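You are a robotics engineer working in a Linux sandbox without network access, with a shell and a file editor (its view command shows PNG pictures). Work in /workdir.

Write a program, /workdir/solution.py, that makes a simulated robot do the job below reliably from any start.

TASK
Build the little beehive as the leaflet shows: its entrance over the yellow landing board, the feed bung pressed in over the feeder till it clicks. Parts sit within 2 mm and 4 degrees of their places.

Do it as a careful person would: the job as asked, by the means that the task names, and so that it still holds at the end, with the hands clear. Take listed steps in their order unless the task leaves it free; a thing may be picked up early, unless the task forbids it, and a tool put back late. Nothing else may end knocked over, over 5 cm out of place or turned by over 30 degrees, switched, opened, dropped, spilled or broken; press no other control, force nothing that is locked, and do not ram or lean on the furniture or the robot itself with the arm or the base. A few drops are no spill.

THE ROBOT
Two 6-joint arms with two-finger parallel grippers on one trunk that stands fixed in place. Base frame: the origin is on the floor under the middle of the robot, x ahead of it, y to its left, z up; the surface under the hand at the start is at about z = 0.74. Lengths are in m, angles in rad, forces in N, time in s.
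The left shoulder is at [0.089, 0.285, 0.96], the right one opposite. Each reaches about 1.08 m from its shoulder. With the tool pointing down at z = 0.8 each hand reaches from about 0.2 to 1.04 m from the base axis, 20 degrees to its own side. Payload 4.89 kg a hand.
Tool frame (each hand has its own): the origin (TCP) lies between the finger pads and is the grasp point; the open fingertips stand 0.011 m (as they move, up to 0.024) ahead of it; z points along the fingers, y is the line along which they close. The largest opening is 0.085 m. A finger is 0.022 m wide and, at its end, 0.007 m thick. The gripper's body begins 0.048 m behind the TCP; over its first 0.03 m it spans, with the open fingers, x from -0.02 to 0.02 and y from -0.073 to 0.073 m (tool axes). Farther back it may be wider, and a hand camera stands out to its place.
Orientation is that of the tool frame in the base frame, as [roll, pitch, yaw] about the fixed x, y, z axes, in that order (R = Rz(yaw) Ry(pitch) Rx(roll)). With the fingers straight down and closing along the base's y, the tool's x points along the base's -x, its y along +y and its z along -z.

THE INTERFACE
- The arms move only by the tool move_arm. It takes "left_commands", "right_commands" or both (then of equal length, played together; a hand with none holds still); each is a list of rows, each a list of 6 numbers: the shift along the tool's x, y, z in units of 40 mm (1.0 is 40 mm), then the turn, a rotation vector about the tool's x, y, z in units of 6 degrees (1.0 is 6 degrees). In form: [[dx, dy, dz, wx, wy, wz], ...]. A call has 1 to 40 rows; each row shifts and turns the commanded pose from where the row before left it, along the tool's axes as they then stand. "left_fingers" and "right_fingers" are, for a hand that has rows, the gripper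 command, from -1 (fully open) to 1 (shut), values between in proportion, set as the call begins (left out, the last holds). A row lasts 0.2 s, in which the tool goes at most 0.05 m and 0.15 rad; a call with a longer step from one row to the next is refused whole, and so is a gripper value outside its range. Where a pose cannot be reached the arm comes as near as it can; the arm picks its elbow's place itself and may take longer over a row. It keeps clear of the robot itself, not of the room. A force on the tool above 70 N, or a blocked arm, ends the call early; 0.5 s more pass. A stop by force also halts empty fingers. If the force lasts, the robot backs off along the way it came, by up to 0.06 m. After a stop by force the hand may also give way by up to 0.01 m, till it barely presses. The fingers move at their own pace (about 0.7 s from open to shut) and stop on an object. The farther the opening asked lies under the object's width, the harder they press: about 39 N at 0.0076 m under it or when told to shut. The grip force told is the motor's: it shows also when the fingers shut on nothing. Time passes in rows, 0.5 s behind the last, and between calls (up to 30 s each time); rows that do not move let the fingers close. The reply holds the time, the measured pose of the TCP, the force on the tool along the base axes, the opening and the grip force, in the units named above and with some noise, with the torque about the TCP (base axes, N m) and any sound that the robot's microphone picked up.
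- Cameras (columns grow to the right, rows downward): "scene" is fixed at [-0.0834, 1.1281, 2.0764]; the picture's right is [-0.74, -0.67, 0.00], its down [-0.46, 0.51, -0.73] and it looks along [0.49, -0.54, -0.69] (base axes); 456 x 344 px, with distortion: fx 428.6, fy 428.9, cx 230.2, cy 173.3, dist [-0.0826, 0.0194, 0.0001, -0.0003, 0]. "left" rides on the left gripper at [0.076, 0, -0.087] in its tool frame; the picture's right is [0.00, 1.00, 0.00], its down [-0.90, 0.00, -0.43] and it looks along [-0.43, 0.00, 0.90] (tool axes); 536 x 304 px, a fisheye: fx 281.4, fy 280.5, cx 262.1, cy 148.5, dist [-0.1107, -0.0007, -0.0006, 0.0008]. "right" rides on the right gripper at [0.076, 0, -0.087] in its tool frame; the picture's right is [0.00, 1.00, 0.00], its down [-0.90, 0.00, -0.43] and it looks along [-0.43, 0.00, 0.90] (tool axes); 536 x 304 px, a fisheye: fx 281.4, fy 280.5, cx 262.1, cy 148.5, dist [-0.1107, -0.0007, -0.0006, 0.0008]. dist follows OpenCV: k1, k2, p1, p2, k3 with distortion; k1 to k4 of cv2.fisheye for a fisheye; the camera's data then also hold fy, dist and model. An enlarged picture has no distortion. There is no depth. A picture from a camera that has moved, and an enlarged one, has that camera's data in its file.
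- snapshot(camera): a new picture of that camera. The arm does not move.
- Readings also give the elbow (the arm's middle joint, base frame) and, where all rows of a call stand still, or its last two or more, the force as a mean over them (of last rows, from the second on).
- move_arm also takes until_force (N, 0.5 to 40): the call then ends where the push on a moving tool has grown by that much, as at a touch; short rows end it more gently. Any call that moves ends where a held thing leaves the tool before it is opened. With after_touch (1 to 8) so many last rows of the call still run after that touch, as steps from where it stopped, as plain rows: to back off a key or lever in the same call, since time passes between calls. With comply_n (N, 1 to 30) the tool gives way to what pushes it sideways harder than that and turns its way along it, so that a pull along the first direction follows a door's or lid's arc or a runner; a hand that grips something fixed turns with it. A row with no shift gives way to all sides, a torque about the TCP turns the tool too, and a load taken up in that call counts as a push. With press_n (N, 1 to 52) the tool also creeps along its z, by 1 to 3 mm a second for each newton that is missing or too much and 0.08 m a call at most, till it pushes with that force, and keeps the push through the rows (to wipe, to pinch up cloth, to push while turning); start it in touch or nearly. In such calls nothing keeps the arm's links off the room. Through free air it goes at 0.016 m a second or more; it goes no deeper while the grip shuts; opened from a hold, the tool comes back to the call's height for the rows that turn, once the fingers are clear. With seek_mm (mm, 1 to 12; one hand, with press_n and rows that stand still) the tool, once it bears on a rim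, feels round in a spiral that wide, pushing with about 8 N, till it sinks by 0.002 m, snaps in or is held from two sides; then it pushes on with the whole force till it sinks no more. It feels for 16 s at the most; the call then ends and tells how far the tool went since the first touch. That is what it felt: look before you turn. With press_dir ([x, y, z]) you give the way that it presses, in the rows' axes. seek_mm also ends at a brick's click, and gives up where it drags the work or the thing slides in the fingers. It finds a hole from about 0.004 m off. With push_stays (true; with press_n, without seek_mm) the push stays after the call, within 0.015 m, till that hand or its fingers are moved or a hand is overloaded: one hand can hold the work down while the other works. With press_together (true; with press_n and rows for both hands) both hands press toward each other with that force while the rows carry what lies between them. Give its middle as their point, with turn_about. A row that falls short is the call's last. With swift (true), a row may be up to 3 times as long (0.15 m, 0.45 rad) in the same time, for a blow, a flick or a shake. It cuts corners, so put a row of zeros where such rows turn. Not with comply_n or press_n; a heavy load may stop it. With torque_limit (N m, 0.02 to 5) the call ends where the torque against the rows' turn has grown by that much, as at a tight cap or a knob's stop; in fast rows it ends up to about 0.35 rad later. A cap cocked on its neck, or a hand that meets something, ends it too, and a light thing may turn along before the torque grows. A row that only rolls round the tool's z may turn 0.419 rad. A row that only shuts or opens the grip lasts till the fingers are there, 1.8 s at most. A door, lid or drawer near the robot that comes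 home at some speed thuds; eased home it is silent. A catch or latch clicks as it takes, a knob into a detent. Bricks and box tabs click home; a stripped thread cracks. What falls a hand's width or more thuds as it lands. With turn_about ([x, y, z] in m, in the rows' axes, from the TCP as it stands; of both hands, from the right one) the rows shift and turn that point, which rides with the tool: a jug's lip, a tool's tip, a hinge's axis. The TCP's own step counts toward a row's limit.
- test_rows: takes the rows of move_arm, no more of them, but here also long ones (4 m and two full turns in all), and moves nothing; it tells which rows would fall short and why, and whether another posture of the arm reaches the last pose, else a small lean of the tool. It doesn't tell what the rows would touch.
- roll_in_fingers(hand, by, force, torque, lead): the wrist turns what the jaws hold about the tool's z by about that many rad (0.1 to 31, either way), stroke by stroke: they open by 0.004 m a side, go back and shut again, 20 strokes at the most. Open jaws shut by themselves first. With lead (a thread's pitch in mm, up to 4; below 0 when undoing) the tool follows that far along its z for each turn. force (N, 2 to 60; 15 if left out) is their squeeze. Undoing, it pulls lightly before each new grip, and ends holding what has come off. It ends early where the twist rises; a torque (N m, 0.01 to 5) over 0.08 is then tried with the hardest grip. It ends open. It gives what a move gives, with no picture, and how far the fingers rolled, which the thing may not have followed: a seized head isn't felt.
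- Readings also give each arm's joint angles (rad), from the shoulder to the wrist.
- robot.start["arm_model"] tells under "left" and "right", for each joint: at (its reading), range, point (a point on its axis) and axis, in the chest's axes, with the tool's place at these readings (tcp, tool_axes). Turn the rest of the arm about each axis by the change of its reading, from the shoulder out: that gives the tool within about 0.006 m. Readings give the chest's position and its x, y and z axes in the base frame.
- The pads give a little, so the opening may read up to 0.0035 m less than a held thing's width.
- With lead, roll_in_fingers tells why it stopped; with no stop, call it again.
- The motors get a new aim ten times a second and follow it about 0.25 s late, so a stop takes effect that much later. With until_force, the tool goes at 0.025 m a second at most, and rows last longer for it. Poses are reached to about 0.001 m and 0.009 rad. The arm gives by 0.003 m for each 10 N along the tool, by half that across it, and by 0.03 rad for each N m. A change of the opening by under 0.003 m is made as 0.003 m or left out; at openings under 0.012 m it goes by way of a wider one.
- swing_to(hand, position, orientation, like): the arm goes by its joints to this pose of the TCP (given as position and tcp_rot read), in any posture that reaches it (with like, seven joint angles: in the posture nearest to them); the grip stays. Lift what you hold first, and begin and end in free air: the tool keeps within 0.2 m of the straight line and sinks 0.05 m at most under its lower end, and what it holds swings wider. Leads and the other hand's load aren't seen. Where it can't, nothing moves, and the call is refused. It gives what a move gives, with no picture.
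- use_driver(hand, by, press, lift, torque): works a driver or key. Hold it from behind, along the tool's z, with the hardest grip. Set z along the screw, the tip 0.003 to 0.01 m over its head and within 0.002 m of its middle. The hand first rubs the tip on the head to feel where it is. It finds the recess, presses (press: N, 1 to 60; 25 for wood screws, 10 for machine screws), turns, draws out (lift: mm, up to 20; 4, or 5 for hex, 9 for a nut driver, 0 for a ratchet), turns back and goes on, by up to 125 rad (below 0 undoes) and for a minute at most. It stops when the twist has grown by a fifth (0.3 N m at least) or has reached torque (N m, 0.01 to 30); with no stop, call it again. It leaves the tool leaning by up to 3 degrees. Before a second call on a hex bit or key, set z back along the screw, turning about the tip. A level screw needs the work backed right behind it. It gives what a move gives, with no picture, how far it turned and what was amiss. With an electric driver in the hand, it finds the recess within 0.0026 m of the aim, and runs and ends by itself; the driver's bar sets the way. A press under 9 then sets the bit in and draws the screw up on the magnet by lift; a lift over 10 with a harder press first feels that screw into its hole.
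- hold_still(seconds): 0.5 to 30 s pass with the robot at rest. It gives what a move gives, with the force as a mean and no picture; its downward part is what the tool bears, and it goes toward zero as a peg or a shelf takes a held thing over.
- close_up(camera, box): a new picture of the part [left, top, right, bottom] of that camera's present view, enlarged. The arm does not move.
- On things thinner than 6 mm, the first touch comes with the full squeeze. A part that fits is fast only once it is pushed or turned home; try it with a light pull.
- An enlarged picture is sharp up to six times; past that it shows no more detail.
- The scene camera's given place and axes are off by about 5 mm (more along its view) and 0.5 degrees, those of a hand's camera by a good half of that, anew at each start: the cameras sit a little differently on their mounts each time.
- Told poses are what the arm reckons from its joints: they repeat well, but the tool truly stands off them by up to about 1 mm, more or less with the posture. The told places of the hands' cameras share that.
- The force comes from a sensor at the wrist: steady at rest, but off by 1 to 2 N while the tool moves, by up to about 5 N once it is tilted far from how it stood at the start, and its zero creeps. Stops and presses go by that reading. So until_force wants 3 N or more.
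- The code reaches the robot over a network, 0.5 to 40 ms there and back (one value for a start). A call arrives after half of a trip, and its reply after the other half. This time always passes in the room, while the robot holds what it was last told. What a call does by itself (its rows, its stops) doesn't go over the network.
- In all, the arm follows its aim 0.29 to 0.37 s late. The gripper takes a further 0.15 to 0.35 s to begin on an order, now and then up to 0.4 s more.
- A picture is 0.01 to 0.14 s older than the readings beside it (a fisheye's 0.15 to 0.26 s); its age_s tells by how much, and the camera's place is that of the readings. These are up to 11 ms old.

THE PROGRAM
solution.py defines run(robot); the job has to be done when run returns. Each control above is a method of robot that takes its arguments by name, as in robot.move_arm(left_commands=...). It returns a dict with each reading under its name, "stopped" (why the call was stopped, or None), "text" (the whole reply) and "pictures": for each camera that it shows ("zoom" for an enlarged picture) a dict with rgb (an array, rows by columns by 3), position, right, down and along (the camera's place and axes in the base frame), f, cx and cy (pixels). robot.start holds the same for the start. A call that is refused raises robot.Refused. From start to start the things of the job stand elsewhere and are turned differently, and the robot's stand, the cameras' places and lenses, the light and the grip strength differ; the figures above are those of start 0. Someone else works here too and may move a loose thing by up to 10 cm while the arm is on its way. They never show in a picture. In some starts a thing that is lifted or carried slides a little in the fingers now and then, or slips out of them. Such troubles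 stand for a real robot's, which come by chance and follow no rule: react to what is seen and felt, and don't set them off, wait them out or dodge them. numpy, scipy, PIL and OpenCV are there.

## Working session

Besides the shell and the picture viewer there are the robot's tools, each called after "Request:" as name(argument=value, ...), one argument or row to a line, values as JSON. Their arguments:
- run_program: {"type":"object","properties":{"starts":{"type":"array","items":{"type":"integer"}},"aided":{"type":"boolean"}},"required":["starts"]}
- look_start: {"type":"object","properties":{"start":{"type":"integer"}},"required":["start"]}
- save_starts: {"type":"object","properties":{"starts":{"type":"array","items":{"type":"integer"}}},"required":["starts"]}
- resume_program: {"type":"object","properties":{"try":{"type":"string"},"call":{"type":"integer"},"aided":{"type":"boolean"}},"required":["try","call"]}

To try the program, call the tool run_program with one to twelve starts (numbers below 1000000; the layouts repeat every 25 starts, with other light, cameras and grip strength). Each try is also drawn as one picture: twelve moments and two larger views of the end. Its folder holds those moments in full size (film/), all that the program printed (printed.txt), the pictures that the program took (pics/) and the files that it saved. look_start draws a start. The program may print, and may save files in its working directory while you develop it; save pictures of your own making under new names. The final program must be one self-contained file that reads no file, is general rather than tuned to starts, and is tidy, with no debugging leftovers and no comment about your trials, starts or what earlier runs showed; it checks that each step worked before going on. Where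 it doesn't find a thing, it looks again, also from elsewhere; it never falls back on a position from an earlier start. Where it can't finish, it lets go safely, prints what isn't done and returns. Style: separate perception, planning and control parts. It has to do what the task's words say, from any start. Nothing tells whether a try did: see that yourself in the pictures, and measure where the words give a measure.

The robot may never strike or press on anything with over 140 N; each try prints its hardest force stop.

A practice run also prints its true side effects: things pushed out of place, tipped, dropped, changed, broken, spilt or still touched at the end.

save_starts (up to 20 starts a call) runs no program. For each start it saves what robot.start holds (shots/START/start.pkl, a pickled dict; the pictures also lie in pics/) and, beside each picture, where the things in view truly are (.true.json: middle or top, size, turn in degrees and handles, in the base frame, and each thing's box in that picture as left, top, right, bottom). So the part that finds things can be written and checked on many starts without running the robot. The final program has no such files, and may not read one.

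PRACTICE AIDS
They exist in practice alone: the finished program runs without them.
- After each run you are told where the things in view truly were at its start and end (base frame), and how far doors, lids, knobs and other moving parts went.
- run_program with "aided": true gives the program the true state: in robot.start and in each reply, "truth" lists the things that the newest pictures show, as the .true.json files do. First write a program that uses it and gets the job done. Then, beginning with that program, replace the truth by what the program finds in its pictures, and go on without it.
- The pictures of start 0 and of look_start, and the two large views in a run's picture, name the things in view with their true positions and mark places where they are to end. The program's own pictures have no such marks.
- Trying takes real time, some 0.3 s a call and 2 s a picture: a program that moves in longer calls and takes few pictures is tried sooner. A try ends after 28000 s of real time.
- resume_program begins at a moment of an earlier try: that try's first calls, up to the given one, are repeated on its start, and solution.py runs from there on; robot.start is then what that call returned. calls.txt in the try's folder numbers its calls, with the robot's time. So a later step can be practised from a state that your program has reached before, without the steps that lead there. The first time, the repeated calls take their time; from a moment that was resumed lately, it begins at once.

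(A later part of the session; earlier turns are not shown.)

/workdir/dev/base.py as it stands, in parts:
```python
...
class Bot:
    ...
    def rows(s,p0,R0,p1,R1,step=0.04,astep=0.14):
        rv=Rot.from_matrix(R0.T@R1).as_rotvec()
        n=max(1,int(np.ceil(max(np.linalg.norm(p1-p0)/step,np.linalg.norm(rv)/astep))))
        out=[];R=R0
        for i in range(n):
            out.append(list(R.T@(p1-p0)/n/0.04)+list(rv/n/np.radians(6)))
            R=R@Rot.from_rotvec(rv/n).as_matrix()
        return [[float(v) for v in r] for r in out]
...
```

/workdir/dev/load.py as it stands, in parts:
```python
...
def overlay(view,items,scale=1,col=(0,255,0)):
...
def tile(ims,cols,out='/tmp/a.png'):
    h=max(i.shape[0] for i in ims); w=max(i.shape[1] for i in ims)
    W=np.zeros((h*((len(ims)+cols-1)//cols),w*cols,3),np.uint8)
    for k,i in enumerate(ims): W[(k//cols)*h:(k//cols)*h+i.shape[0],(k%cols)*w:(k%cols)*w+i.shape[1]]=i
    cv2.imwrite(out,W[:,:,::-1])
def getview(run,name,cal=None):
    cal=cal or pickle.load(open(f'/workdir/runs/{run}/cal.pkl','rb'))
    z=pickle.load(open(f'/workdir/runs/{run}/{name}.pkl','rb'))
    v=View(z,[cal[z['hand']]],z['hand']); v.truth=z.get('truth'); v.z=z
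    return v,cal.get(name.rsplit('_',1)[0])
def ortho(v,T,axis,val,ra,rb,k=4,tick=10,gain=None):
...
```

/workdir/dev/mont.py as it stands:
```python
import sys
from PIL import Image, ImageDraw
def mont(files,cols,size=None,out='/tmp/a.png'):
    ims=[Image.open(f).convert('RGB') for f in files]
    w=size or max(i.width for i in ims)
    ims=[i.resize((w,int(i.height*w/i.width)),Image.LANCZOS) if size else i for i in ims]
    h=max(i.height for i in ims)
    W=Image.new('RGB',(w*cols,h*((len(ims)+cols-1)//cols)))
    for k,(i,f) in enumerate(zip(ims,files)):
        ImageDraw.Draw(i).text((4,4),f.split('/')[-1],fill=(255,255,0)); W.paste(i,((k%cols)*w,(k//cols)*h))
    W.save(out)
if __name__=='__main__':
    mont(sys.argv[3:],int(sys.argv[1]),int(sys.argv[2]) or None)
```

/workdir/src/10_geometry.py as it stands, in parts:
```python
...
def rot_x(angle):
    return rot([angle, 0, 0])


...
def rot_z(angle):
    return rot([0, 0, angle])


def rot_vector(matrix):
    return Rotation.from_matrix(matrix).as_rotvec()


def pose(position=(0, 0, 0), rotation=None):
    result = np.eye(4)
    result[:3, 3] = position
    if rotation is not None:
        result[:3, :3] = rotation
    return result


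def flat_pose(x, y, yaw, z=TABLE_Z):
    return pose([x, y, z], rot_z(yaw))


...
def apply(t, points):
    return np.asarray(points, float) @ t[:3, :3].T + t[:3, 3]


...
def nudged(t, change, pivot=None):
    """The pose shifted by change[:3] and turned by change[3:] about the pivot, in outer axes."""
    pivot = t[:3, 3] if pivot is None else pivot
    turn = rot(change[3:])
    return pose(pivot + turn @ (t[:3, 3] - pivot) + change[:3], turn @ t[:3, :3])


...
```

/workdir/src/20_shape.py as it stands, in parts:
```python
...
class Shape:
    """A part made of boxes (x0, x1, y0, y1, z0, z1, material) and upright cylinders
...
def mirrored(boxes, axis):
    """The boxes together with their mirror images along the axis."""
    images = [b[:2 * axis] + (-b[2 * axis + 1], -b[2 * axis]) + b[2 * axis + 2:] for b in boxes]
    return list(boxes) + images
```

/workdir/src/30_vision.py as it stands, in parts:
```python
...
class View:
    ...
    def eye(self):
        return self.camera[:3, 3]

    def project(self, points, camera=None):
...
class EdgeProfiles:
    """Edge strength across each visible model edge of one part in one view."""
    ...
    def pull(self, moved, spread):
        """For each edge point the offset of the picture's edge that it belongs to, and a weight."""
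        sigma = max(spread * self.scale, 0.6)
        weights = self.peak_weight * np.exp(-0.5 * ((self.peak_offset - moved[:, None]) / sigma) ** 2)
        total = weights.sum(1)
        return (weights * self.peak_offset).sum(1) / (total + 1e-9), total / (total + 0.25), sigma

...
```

View /tmp/a.png

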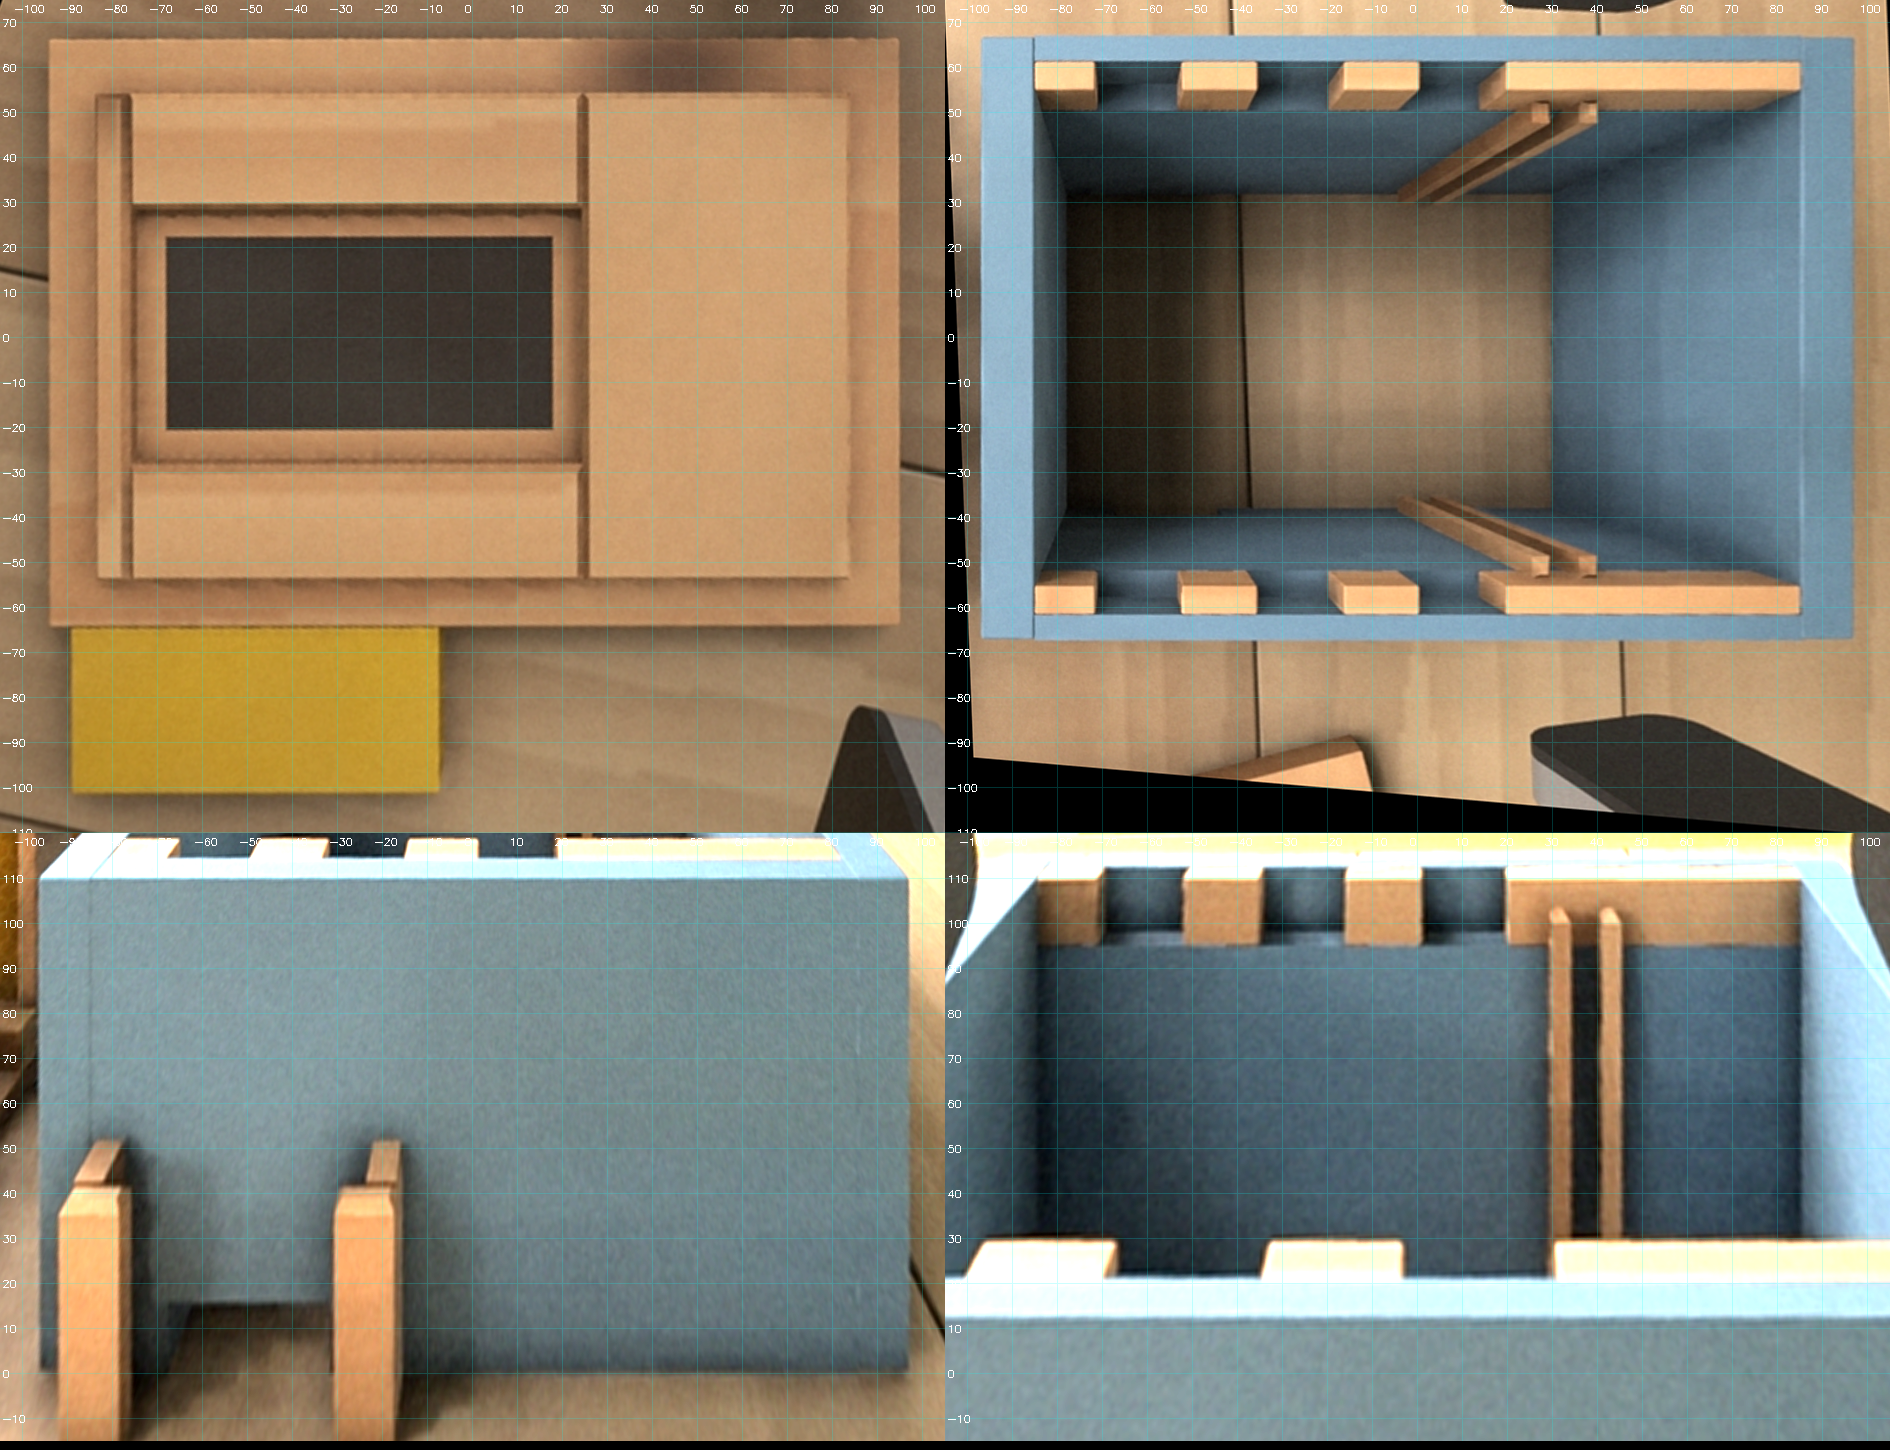

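```bash
cd /workdir/dev; python3 - <<'E'
from load import *
R='006_start21'
ims=[]
v,T=getview(R,'crown_board_0'); ims.append(ortho(v,T,2,30,(-105,105),(-75,75),3))
ims.append(ortho(v,T,2,10,(-105,105),(-75,75),3))
v,T=getview(R,'crown_board_1'); ims.append(ortho(v,T,0,5,(-75,75),(-10,40),4))
v,T=getview(R,'crown_board_2'); ims[-1]=np.vstack([ims[-1],ortho(v,T,0,5,(-75,75),(-10,40),4)])
v,_=getview(R,'hive_roof_1'); t=v.truth; T=flat_pose(t['centre'][0]-0.0005,t['centre'][1],t['yaw']*DEG)
ims.append(np.vstack([ortho(v,T,1,-76,(-110,110),(-10,55),2.86),ortho(v,T,1,-7,(-110,110),(-10,55),2.86)]))
v,_=getview(R,'hive_roof_4'); ims.append(ortho(v,T,2,48,(-110,110),(-78,78),2.86))
v,T=getview(R,'fondant_feeder_0'); ims.append(np.hstack([ortho(v,T,2,96,(-25,25),(-56,56),4),ortho(getview(R,'mesh_screen_0')[0],getview(R,'mesh_screen_0')[1]@pose([0,0,0],rot_z(np.pi/2)),2,3,(-35,35),(-56,56),4)]))
v,T=getview(R,'wax_frame_3'); ims.append(ortho(v,T,0,-9,(-70,70),(-10,95),4.2))
v,T=getview(R,'division_board_2'); ims.append(ortho(v,T,0,3,(-70,70),(-5,107),4))
v,T=getview(R,'frame_rack_0'); t=v.truth; T=flat_pose(t['centre'][0]-0.0005,t['centre'][1],t['yaw']*DEG);ims.append(ortho(v,T,2,22,(-110,110),(-70,70),2.86))
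tile(ims,3)
E
```

```text
(no output)
```

View /tmp/a.png

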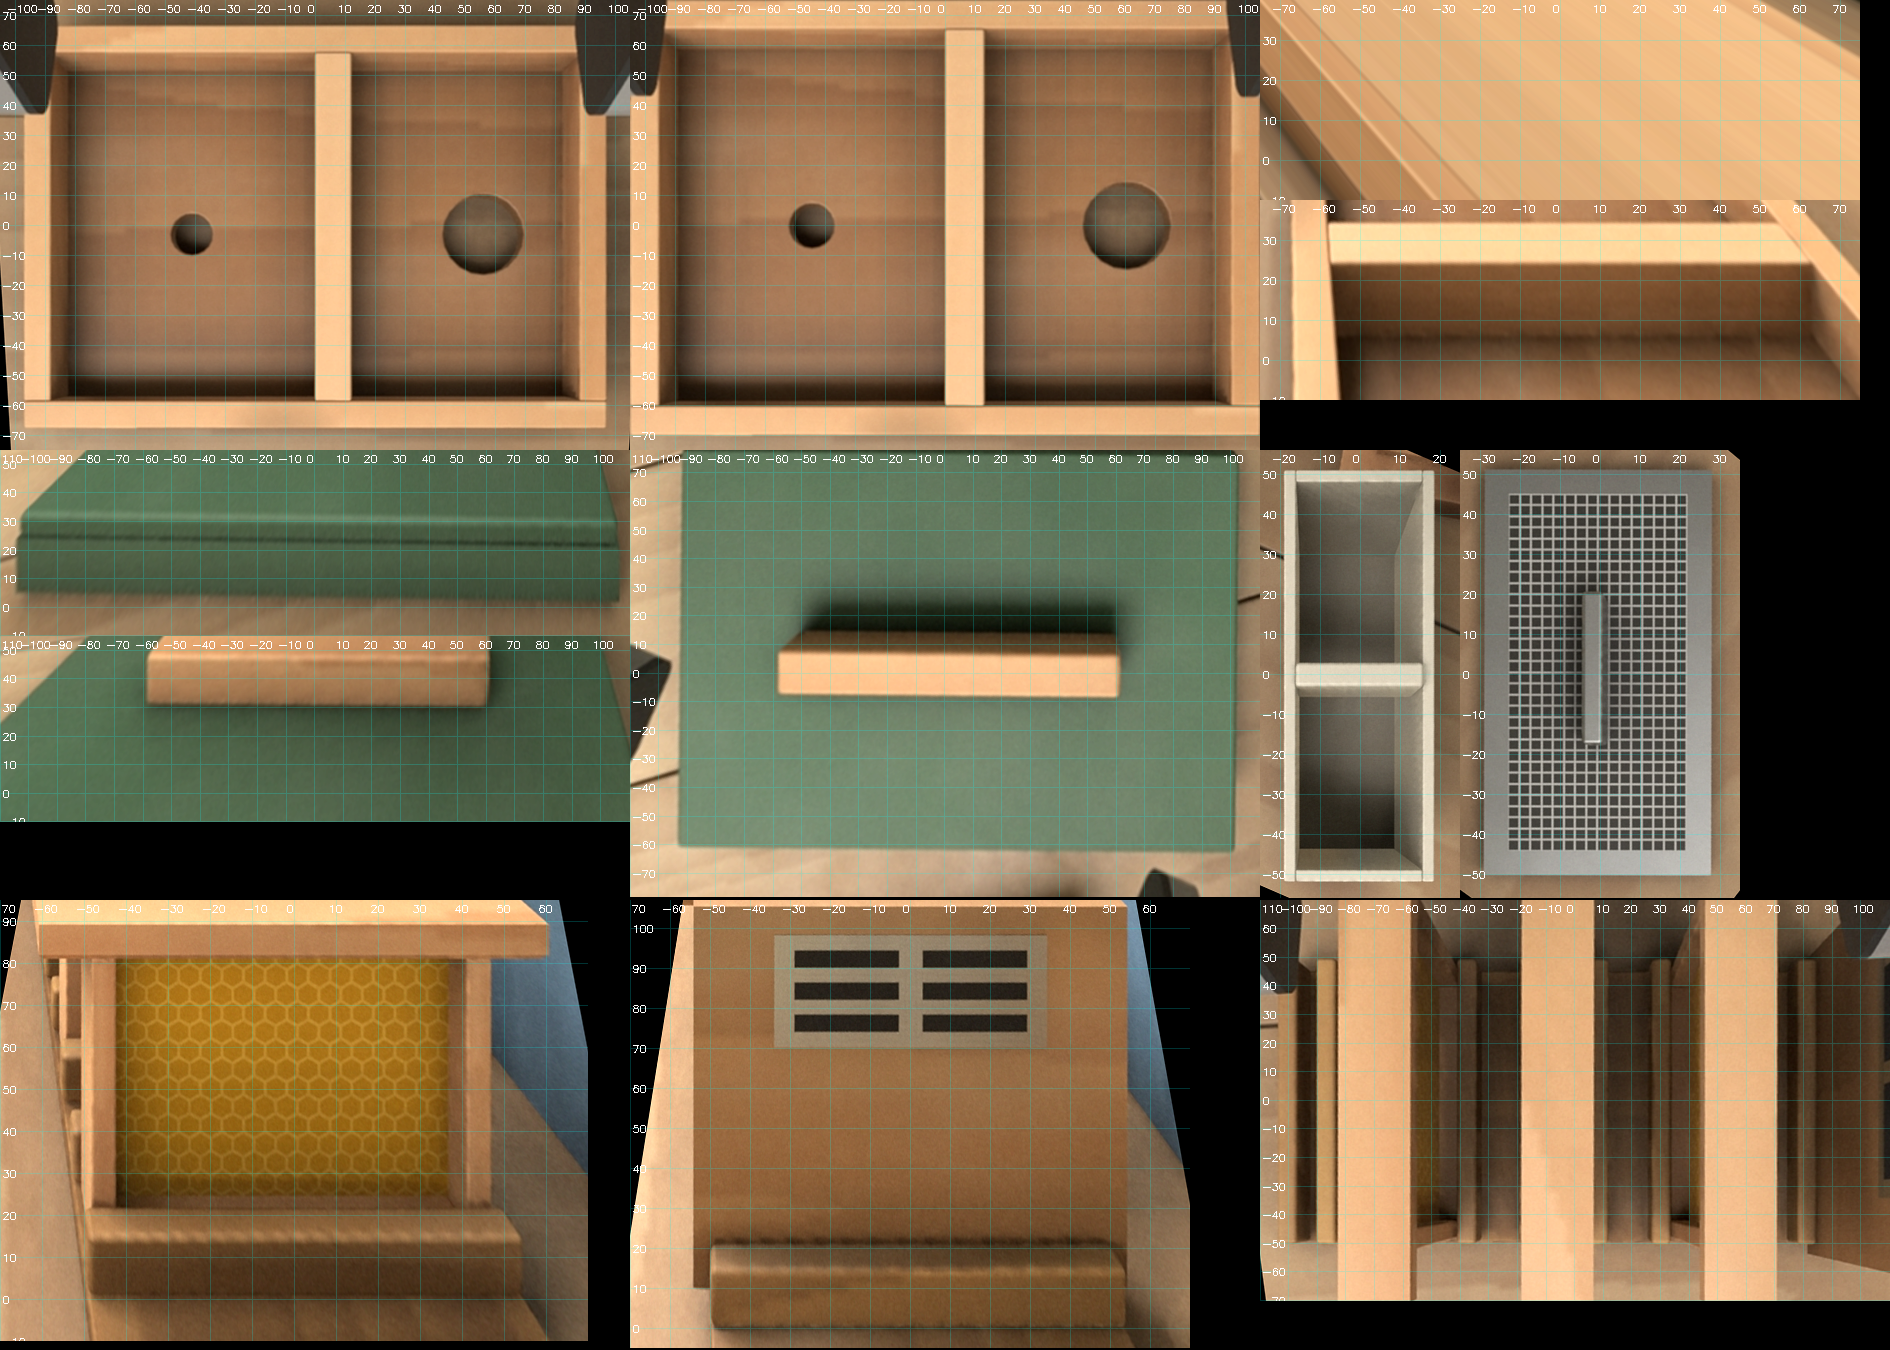

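```bash
cd /workdir/runs/006_start21; python3 - <<'E'
import sys; sys.path.insert(0,'../../dev')
from mont import mont
mont([f'entrance_slide_{i}.png' for i in (0,1,2,3)]+['fingers_left_0.png','fingers_left_1.png','fingers_left_2.png','fingers_left_3.png'],4,450,'/tmp/b.png')
E
```

```text
(no output)
```

View /tmp/b.png

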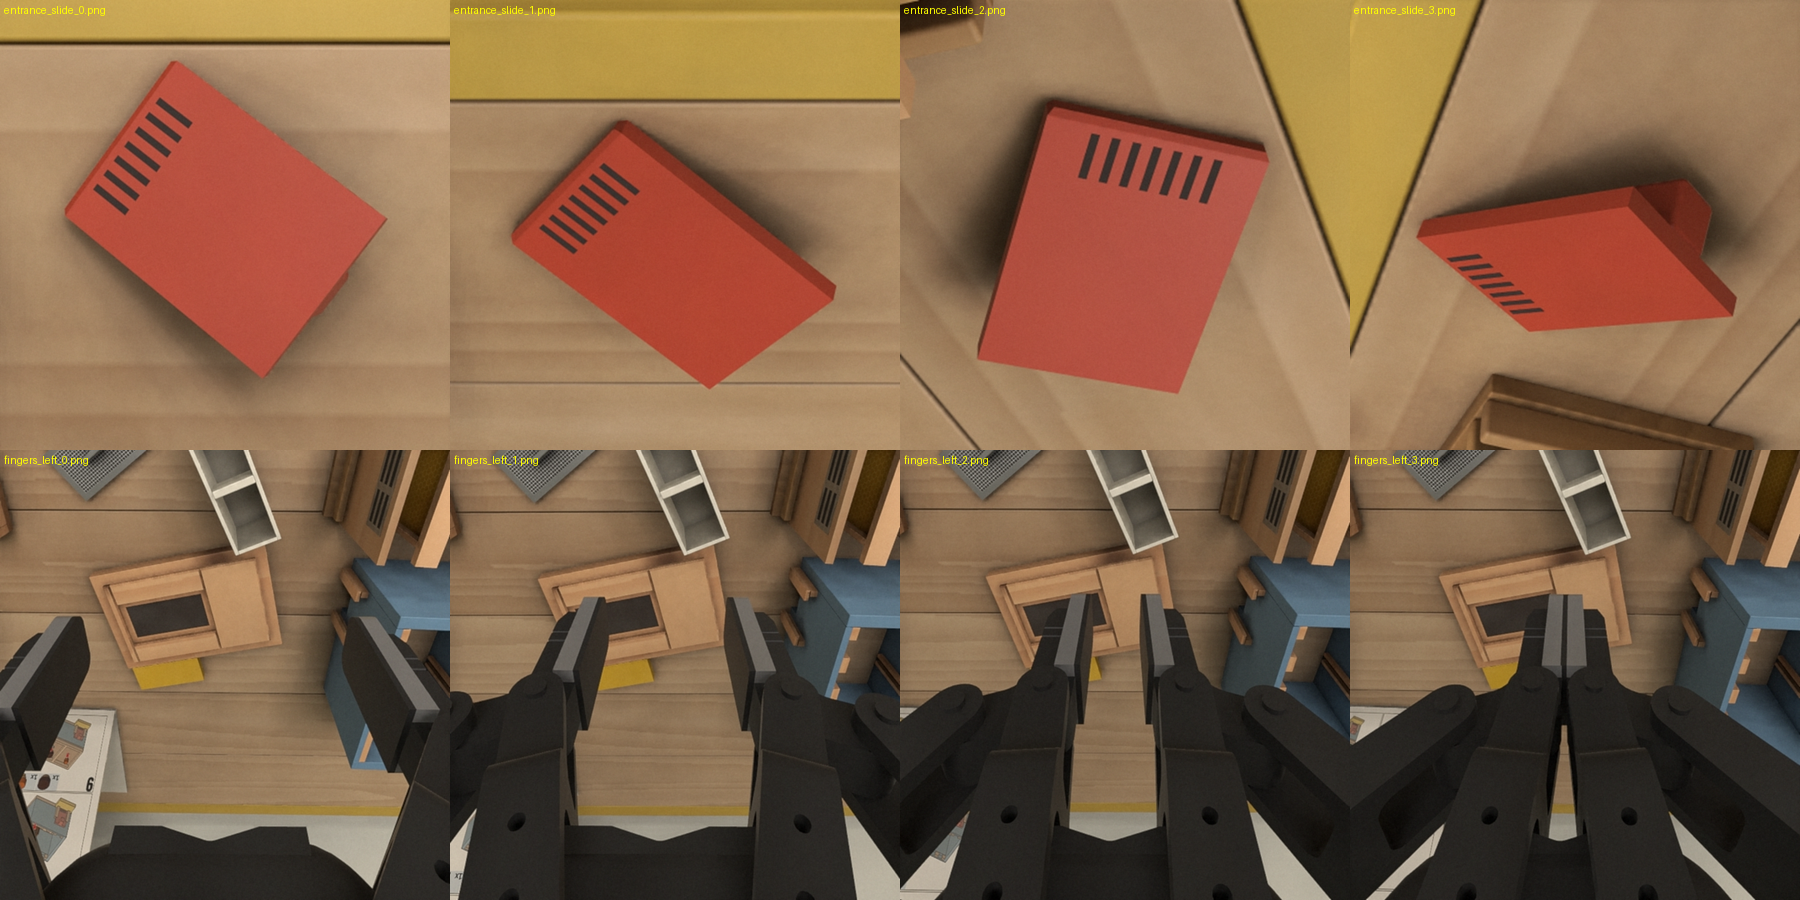

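```bash
cd /workdir; cat > src/21_parts.py <<'E'
FLOOR = Shape([(-97, 97, -67, 67, 0, 14, "wood"), (-91, -7, -105, -67, 0, 14, "yellow"),
               (-69, 19, -22, 22, 13, 14, "black"), (-84, -76, -54, 54, 14, 20, "wood"),
               (26, 84, -54, 54, 14, 20, "wood")] + mirrored([(-76, 26, 29, 54, 14, 20, "wood")], 1))
MESH = Shape([(-50, 50, -28, 28, 0, 3, "steel"), (-44.5, 44.5, -22.5, 22.5, 2, 3, "grid"),
              (-19, 19, -3, 3, 3, 18, "steel")])
BODY = Shape(mirrored([(85, 97, -67, 67, 0, 110, "blue")], 0)
             + mirrored([(-85, 85, 61.5, 67, 95, 110, "blue"), (-85, 85, 55, 67, 16, 95, "blue"),
                         (-85, -71, 55, 61.5, 95, 110, "wood"), (-51.5, -35.5, 55, 61.5, 95, 110, "wood"),
                         (-16, 0.5, 55, 61.5, 95, 110, "wood"), (20, 85, 55, 61.5, 95, 110, "wood"),
                         (31, 35, 51, 55, 7, 104, "wood"), (42.5, 46.5, 51, 55, 7, 104, "wood")], 1)
             + [(-85, 85, 55, 67, 0, 16, "blue"), (-85, -67, -67, -55, 0, 16, "blue"),
                (-31, 85, -67, -55, 0, 16, "blue"),
                (-83, -77, -73.5, -67, 0, 51, "wood"), (-21, -15, -73.5, -67, 0, 51, "wood"),
                (-83, -71, -78, -73.5, 0, 50, "wood"), (-27, -15, -78, -73.5, 0, 50, "wood")])
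SLIDE = Shape([(-27, 27, -2.5, 2.5, 0, 74, "red"), (-9, 9, -20.5, -2.5, 56, 74, "red")]
              + [(x - 1.1, x + 1.1, -2.5, 2.5, 4, 17, "black") for x in np.linspace(-15, 15, 7)], spacing=2)
DIVISION = Shape([(-3, 3, -54, 54, 0, 97, "wood"), (-3, 3, -34, 34, 62, 90, "zinc")]
                 + mirrored([(-3, 3, 3, 29, z - 2.2, z + 2.2, "black") for z in (68, 76, 84)], 1))
FEEDER = Shape(mirrored([(16, 19, -52, 52, 0, 96, "white")], 0) + mirrored([(-16, 16, 49, 52, 0, 96, "white")], 1)
               + [(-16, 16, -3, 3, 76, 96, "white"), (-16, 16, -49, 49, 0, 3, "white")])
FRAME = Shape([(-9, 9, -60.5, 60.5, 73, 81, "wood"), (-1, 1, -42, 42, 6, 73, "wax"), (-7, 7, -42, 42, 0, 6, "wood")]
              + mirrored([(-7, 7, 42, 48, 0, 73, "wood")], 1))
CROWN = Shape([(-97, 97, -67, 67, 4, 10, "wood"), (-84, 84, -54, 54, 0, 4, "wood"), (0, 12, -58, 58, 10, 30, "wood")]
              + mirrored([(88, 97, -58, 58, 10, 30, "wood")], 0) + mirrored([(-97, 97, 58, 67, 10, 30, "wood")], 1),
              holes=[(-44.5, 0, 7.5, -1, 10), (60.5, 0, 14.5, -1, 10)])
BUNG = Shape(cylinders=[(0, 0, 14, 0, 11, "wood"), (0, 0, 18, 11, 27, "brown")], spacing=2)
PLUG = Shape(cylinders=[(0, 0, 5, 0, 8, "wax"), (0, 0, 7, 8, 17, "wood"), (0, 0, 11, 17, 35, "orange")], spacing=2)
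ROOF = Shape([(-106, 106, -76, 76, 0, 30, "green"), (-60, 60, -7, 7, 30, 48, "wood")])


E
cat >> src/30_vision.py <<'E'
SCHEDULE = ((5 * MM, 2.0 * MM), (3 * MM, 1.0 * MM), (2 * MM, 0.5 * MM))
STANDING = np.array([20 * MM, 20 * MM, 0.15 * MM, 0.05 * DEG, 0.05 * DEG, 20 * DEG])
ANY_WAY = np.array([20 * MM] * 3 + [20 * DEG] * 3)


def fit_pose(shape, start, views, leeway, schedule=SCHEDULE, pivot=None, axes=None):
    """The pose near start at which the shape's edges lie on those of the pictures, and their support.

    leeway: how far the pose may be off in shift and turn, along the axes and about the pivot."""
    pivot = apply(start, shape.centre) if pivot is None else pivot
    axes = np.eye(3) if axes is None else axes

    def placed(x):
        return nudged(start, np.r_[axes @ x[:3], axes @ x[3:]], pivot)

    change, profiles = np.zeros(6), []
    for reach, spread in schedule:
        profiles = [EdgeProfiles(view, shape, placed(change), reach) for view in views]
        for _ in range(5):
            normal, right = np.diag(leeway ** -2.0), -change / leeway ** 2
            for edges in profiles:
                moved = edges.moved(placed(change))
                target, weight, sigma = edges.pull(moved, spread)
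                slopes = np.array([edges.moved(placed(change + d)) - moved for d in 1e-5 * np.eye(6)]) / 1e-5
                weighted = slopes * weight * 0.25 / sigma ** 2
                normal += weighted @ slopes.T
                right += weighted @ (target - moved)
            change = change + 1.3 * np.linalg.solve(normal, right)
    support = np.concatenate([edges.support(placed(change)) for edges in profiles])
    return placed(change), support.mean() if len(support) > 12 else 0.0


E
cat > dev/dims.py <<'E'
from load import *
def views_of(run,name):
    return [getview(run,os.path.basename(f)[:-4])[0] for f in sorted(glob.glob(f'/workdir/runs/{run}/{name}_*.pkl'))]
def dims(shape,groups,spread=0.8*MM):
    keys={}; rows=[]
    for T,vs in groups:
        for v in vs:
            e=EdgeProfiles(v,shape,T,3*MM)
            tg,w,s=e.pull(np.zeros(len(e.points)),spread)
            for _ in range(3): tg,w,s=e.pull(tg,spread*0.7)
            J=[((v.project(apply(T,e.points+d))-e.pixels)*e.normals).sum(1)/0.01 for d in np.eye(3)*1e-5]
            for i,(p,t) in enumerate(zip(e.points,e.tangents)):
                r={}
                circ=[c for c in [c for c,_ in shape.cylinders]+shape.holes if abs(np.hypot(*(p[:2]-c[:2]))-c[2])<1e-6 and c[3]-1e-6<p[2]<c[4]+1e-6]
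                if circ:
                    c=circ[0]; o=(p[:2]-c[:2])/c[2]; n=round(c[2]/MM,1)
                    r={('r',n):J[0][i]*o[0]+J[1][i]*o[1],('cx',n):J[0][i],('cy',n):J[1][i]}
                    if abs(t[2])<0.5: r[('z',round(p[2]/MM,1))]=J[2][i]
                else:
                    for a in range(3):
                        if abs(t[a])<0.5: r[('xyz'[a],round(p[a]/MM,1))]=J[a][i]
                for k in r: keys.setdefault(k,len(keys))
                rows.append((r,tg[i],w[i]**2/e.scale**2*1e6))
    A=np.zeros((len(rows),len(keys))); b=np.array([r[1] for r in rows]); w=np.array([r[2] for r in rows])
    for i,r in enumerate(rows):
        for k,v in r[0].items(): A[i,keys[k]]=v
    N=(A.T*w)@A+np.eye(len(keys))*0.3; x=np.linalg.solve(N,(A.T*w)@b); sd=np.sqrt(np.diag(np.linalg.inv(N)))
    for ax in ('x','y','z','r','cx','cy'):
        l=[f"{k[1]:g}{x[i]:+.1f}{'?' if sd[i]>0.35 else ''}" for k,i in sorted(keys.items()) if k[0]==ax and sd[i]<0.9]
        if l: print('  ',ax,' '.join(l))
PARTS=dict(hive_floor=(FLOOR,19,0),hive_body=(BODY,5.5,0),mesh_screen=(MESH,0,0),division_board=(DIVISION,0,8),fondant_feeder=(FEEDER,0,0),wax_frame=(FRAME,0,8),crown_board=(CROWN,0,0),feed_bung=(BUNG,0,0),cell_plug=(PLUG,0,0),hive_roof=(ROOF,0,0),entrance_slide=(SLIDE,0,0))
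def truth_pose(t):
    sh,oy,z=PARTS[t['name'].replace(' ','_')]
    if sh is SLIDE:
        R=rot_z(t['yaw']*DEG)@rot_x(t['tilt']*DEG); return pose(np.array(t['centre'])-R@sh.centre,R)
    return flat_pose(*t['centre'][:2],t['yaw']*DEG,t['foot_top_z'][0])@pose([0,oy*MM,0])
if __name__=='__main__':
    ims=[]
    for n in sys.argv[1:] or PARTS:
        sh=PARTS[n][0]; G=[]
        for run in ('006_start21','005_start4'):
            vs=views_of(run,n); T0=truth_pose(vs[0].truth)
            T,s=fit_pose(sh,T0,vs,ANY_WAY if sh is SLIDE else STANDING); G.append((T,vs))
            print(n,round(s,2),((T-T0)[:3,3]/MM).round(1),(rot_vector(T[:3,:3]@T0[:3,:3].T)/DEG).round(1))
        dims(sh,G)
        ims+=[overlay(v,[(sh,G[0][0])]) for v in G[0][1][1:4]]
    tile(ims,3)
E
cd dev; python3 dims.py
```

```text
hive_floor 0.59 [-0.7  0.  -0.4] [ 0.1 -0.1  0.1]
hive_floor 0.58 [-0.5 -0.8 -0.8] [ 0.  -0.  -0.5]
   x -97+0.2 -91-0.5 -84+0.3 -76-0.2 -69-0.9 -7-0.6 19-0.9 26+0.0 84-0.3 97+0.3
   y -105-0.3 -67-0.1 -54+0.3 -29-0.2 -22-0.1 22-0.4 29+0.5 54-0.1 67-0.1
   z 0+0.3 14-0.1 20-0.2
hive_body 0.66 [-0.7  0.3  0.1] [-0.  -0.  -0.2]
hive_body 0.61 [-0.4 -0.3  0.2] [0.  0.1 0.1]
   x -97+0.2 -85+0.0 -83-0.6 -77-0.5 -71-0.3 -67-0.6 -51.5-0.9 -35.5+0.2 -31-0.7 -27-0.8 -21-1.0 -16-0.3 -15-0.4 0.5+0.2 20-0.3 31-0.5 35-0.8 42.5+0.0 46.5-0.8 85+0.2 97+0.1
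   y -78-0.1 -73.5-0.4 -67-0.1 -61.5+0.2 -55-0.0 -51+0.1 51-0.0 55+0.1 61.5-0.1 67+0.1
   z 0+0.3 7-0.5? 16-0.1 50+0.2 51+0.7 95+0.2 104+0.1 110-0.0
mesh_screen 0.54 [-0.9 -0.1  0.8] [-0.   0.  -0.4]
mesh_screen 0.57 [-1.6 -0.7  0.3] [-0.   0.  -0.5]
   x -50-0.1 -44.5+0.6 -19+0.0 19-0.0 44.5-0.7 50+0.5
   y -28-0.4 -22.5+0.7 -3+0.1 3-0.0 22.5-1.0 28+0.6
   z 0+1.4 3+0.5 18+0.1
division_board 0.76 [-0.6  0.1  0.2] [ 0.   0.  -0.1]
division_board 0.66 [-0.8 -0.2 -0.3] [-0.   0.  -0.4]
   x -3-0.2 3+0.2
   y -54-0.2 -34-0.1 -29+0.1 -3-0.2 3+0.1 29-0.1 34+0.0 54+0.2
   z 0+1.1 62+0.2 65.8+0.2 70.2+0.0 73.8+0.2 78.2+0.0 81.8+0.2 86.2+0.1 90+0.1 97+0.1
fondant_feeder 0.71 [-0.6  0.4 -1.5] [-0.  -0.   0.2]
fondant_feeder 0.67 [-0.3 -0.4 -1.6] [ 0.  -0.  -0.2]
   x -19+0.1 -16+0.0 16+0.0 19-0.0
   y -52+0.1 -49-0.0 -3+0.1 3-0.0 49-0.0 52+0.0
   z 0+2.6 76+1.3 96-0.2
wax_frame 0.73 [-1.  -0.4  0.3] [-0.  0. -0.]
wax_frame 0.64 [-0.1  0.1 -0.1] [-0.  -0.  -0.4]
   x -9-0.2 -7-0.7 -1+0.1 1+0.4 7+0.5 9+0.1
   y -60.5-0.1 -48+0.1 -42-0.1 42-0.1 48-0.2 60.5+0.2
   z 0+1.6 6+0.5 73+0.0 81-0.0
crown_board 0.69 [-1.1 -0.8  0.2] [-0.   0.  -0.2]
crown_board 0.65 [-1.2 -0.2  0.1] [-0.1 -0.1  0.6]
   x -97-0.0 -88+0.0 0-0.1 12+0.2 88+0.2 97+0.0
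   y -67-0.1 -58-0.1 58-0.0 67+0.1
   z 4+0.3 10+0.9 30-0.1
   r 7.5-0.5 14.5-0.3
   cx 7.5+0.4 14.5-0.2
   cy 7.5+0.1 14.5+0.1
feed_bung 0.64 [-1.1 -0.6  0.2] [ 0. -0. 15.]
feed_bung 0.61 [-0.9 -0.7  0.1] [  0.   -0.  -18.6]
   z 0+0.6 11+0.1 27-0.6
   r 14-0.0 18-0.3
   cx 14-0.1 18+0.1
   cy 14+0.3 18-0.1
cell_plug 0.67 [-0.3 -0.4  0.1] [-0.  -0.  14.7]
cell_plug 0.66 [-1.3 -0.4  0.3] [ 0.  -0.  22.5]
   z 0+0.8 8+0.4 17+0.6 35-0.3
   r 5-0.5 7-0.2 11-0.3
   cx 5-0.1 7+0.1 11+0.2
   cy 5+0.2 7+0.0 11+0.0
hive_roof 0.53 [-0.8 -1.  -0.4] [ 0.   0.  -0.6]
hive_roof 0.46 [-1.3 -0.5 -0.8] [-0.   0.   0.5]
   x -106+0.3 -60+0.3 60+0.1 106-0.2
   y -76+0.1 -7-0.2 7+0.4 76-0.5
   z 0+1.3 30+0.0 48+0.5
entrance_slide 0.77 [-0.9  0.3 -0.1] [ 0.3 -0.4 -0.5]
entrance_slide 0.7 [-1.2  0.3 -0.9] [-1.7 -3.4  0.2]
   x -27-0.1 -16.1+0.2 -13.9-0.2 -11.1+0.2 -9+0.4 -8.9-0.3 -6.1+0.1 -3.9-0.3 -1.1+0.2 1.1-0.2 3.9+0.2 6.1-0.2 8.9+0.2 9-0.2 11.1-0.2 13.9+0.2 16.1-0.2 27+0.1
   y -20.5+0.1? -2.5-0.6 2.5+0.1
   z 0+0.1 4-0.1 17-1.1 74-0.1
```

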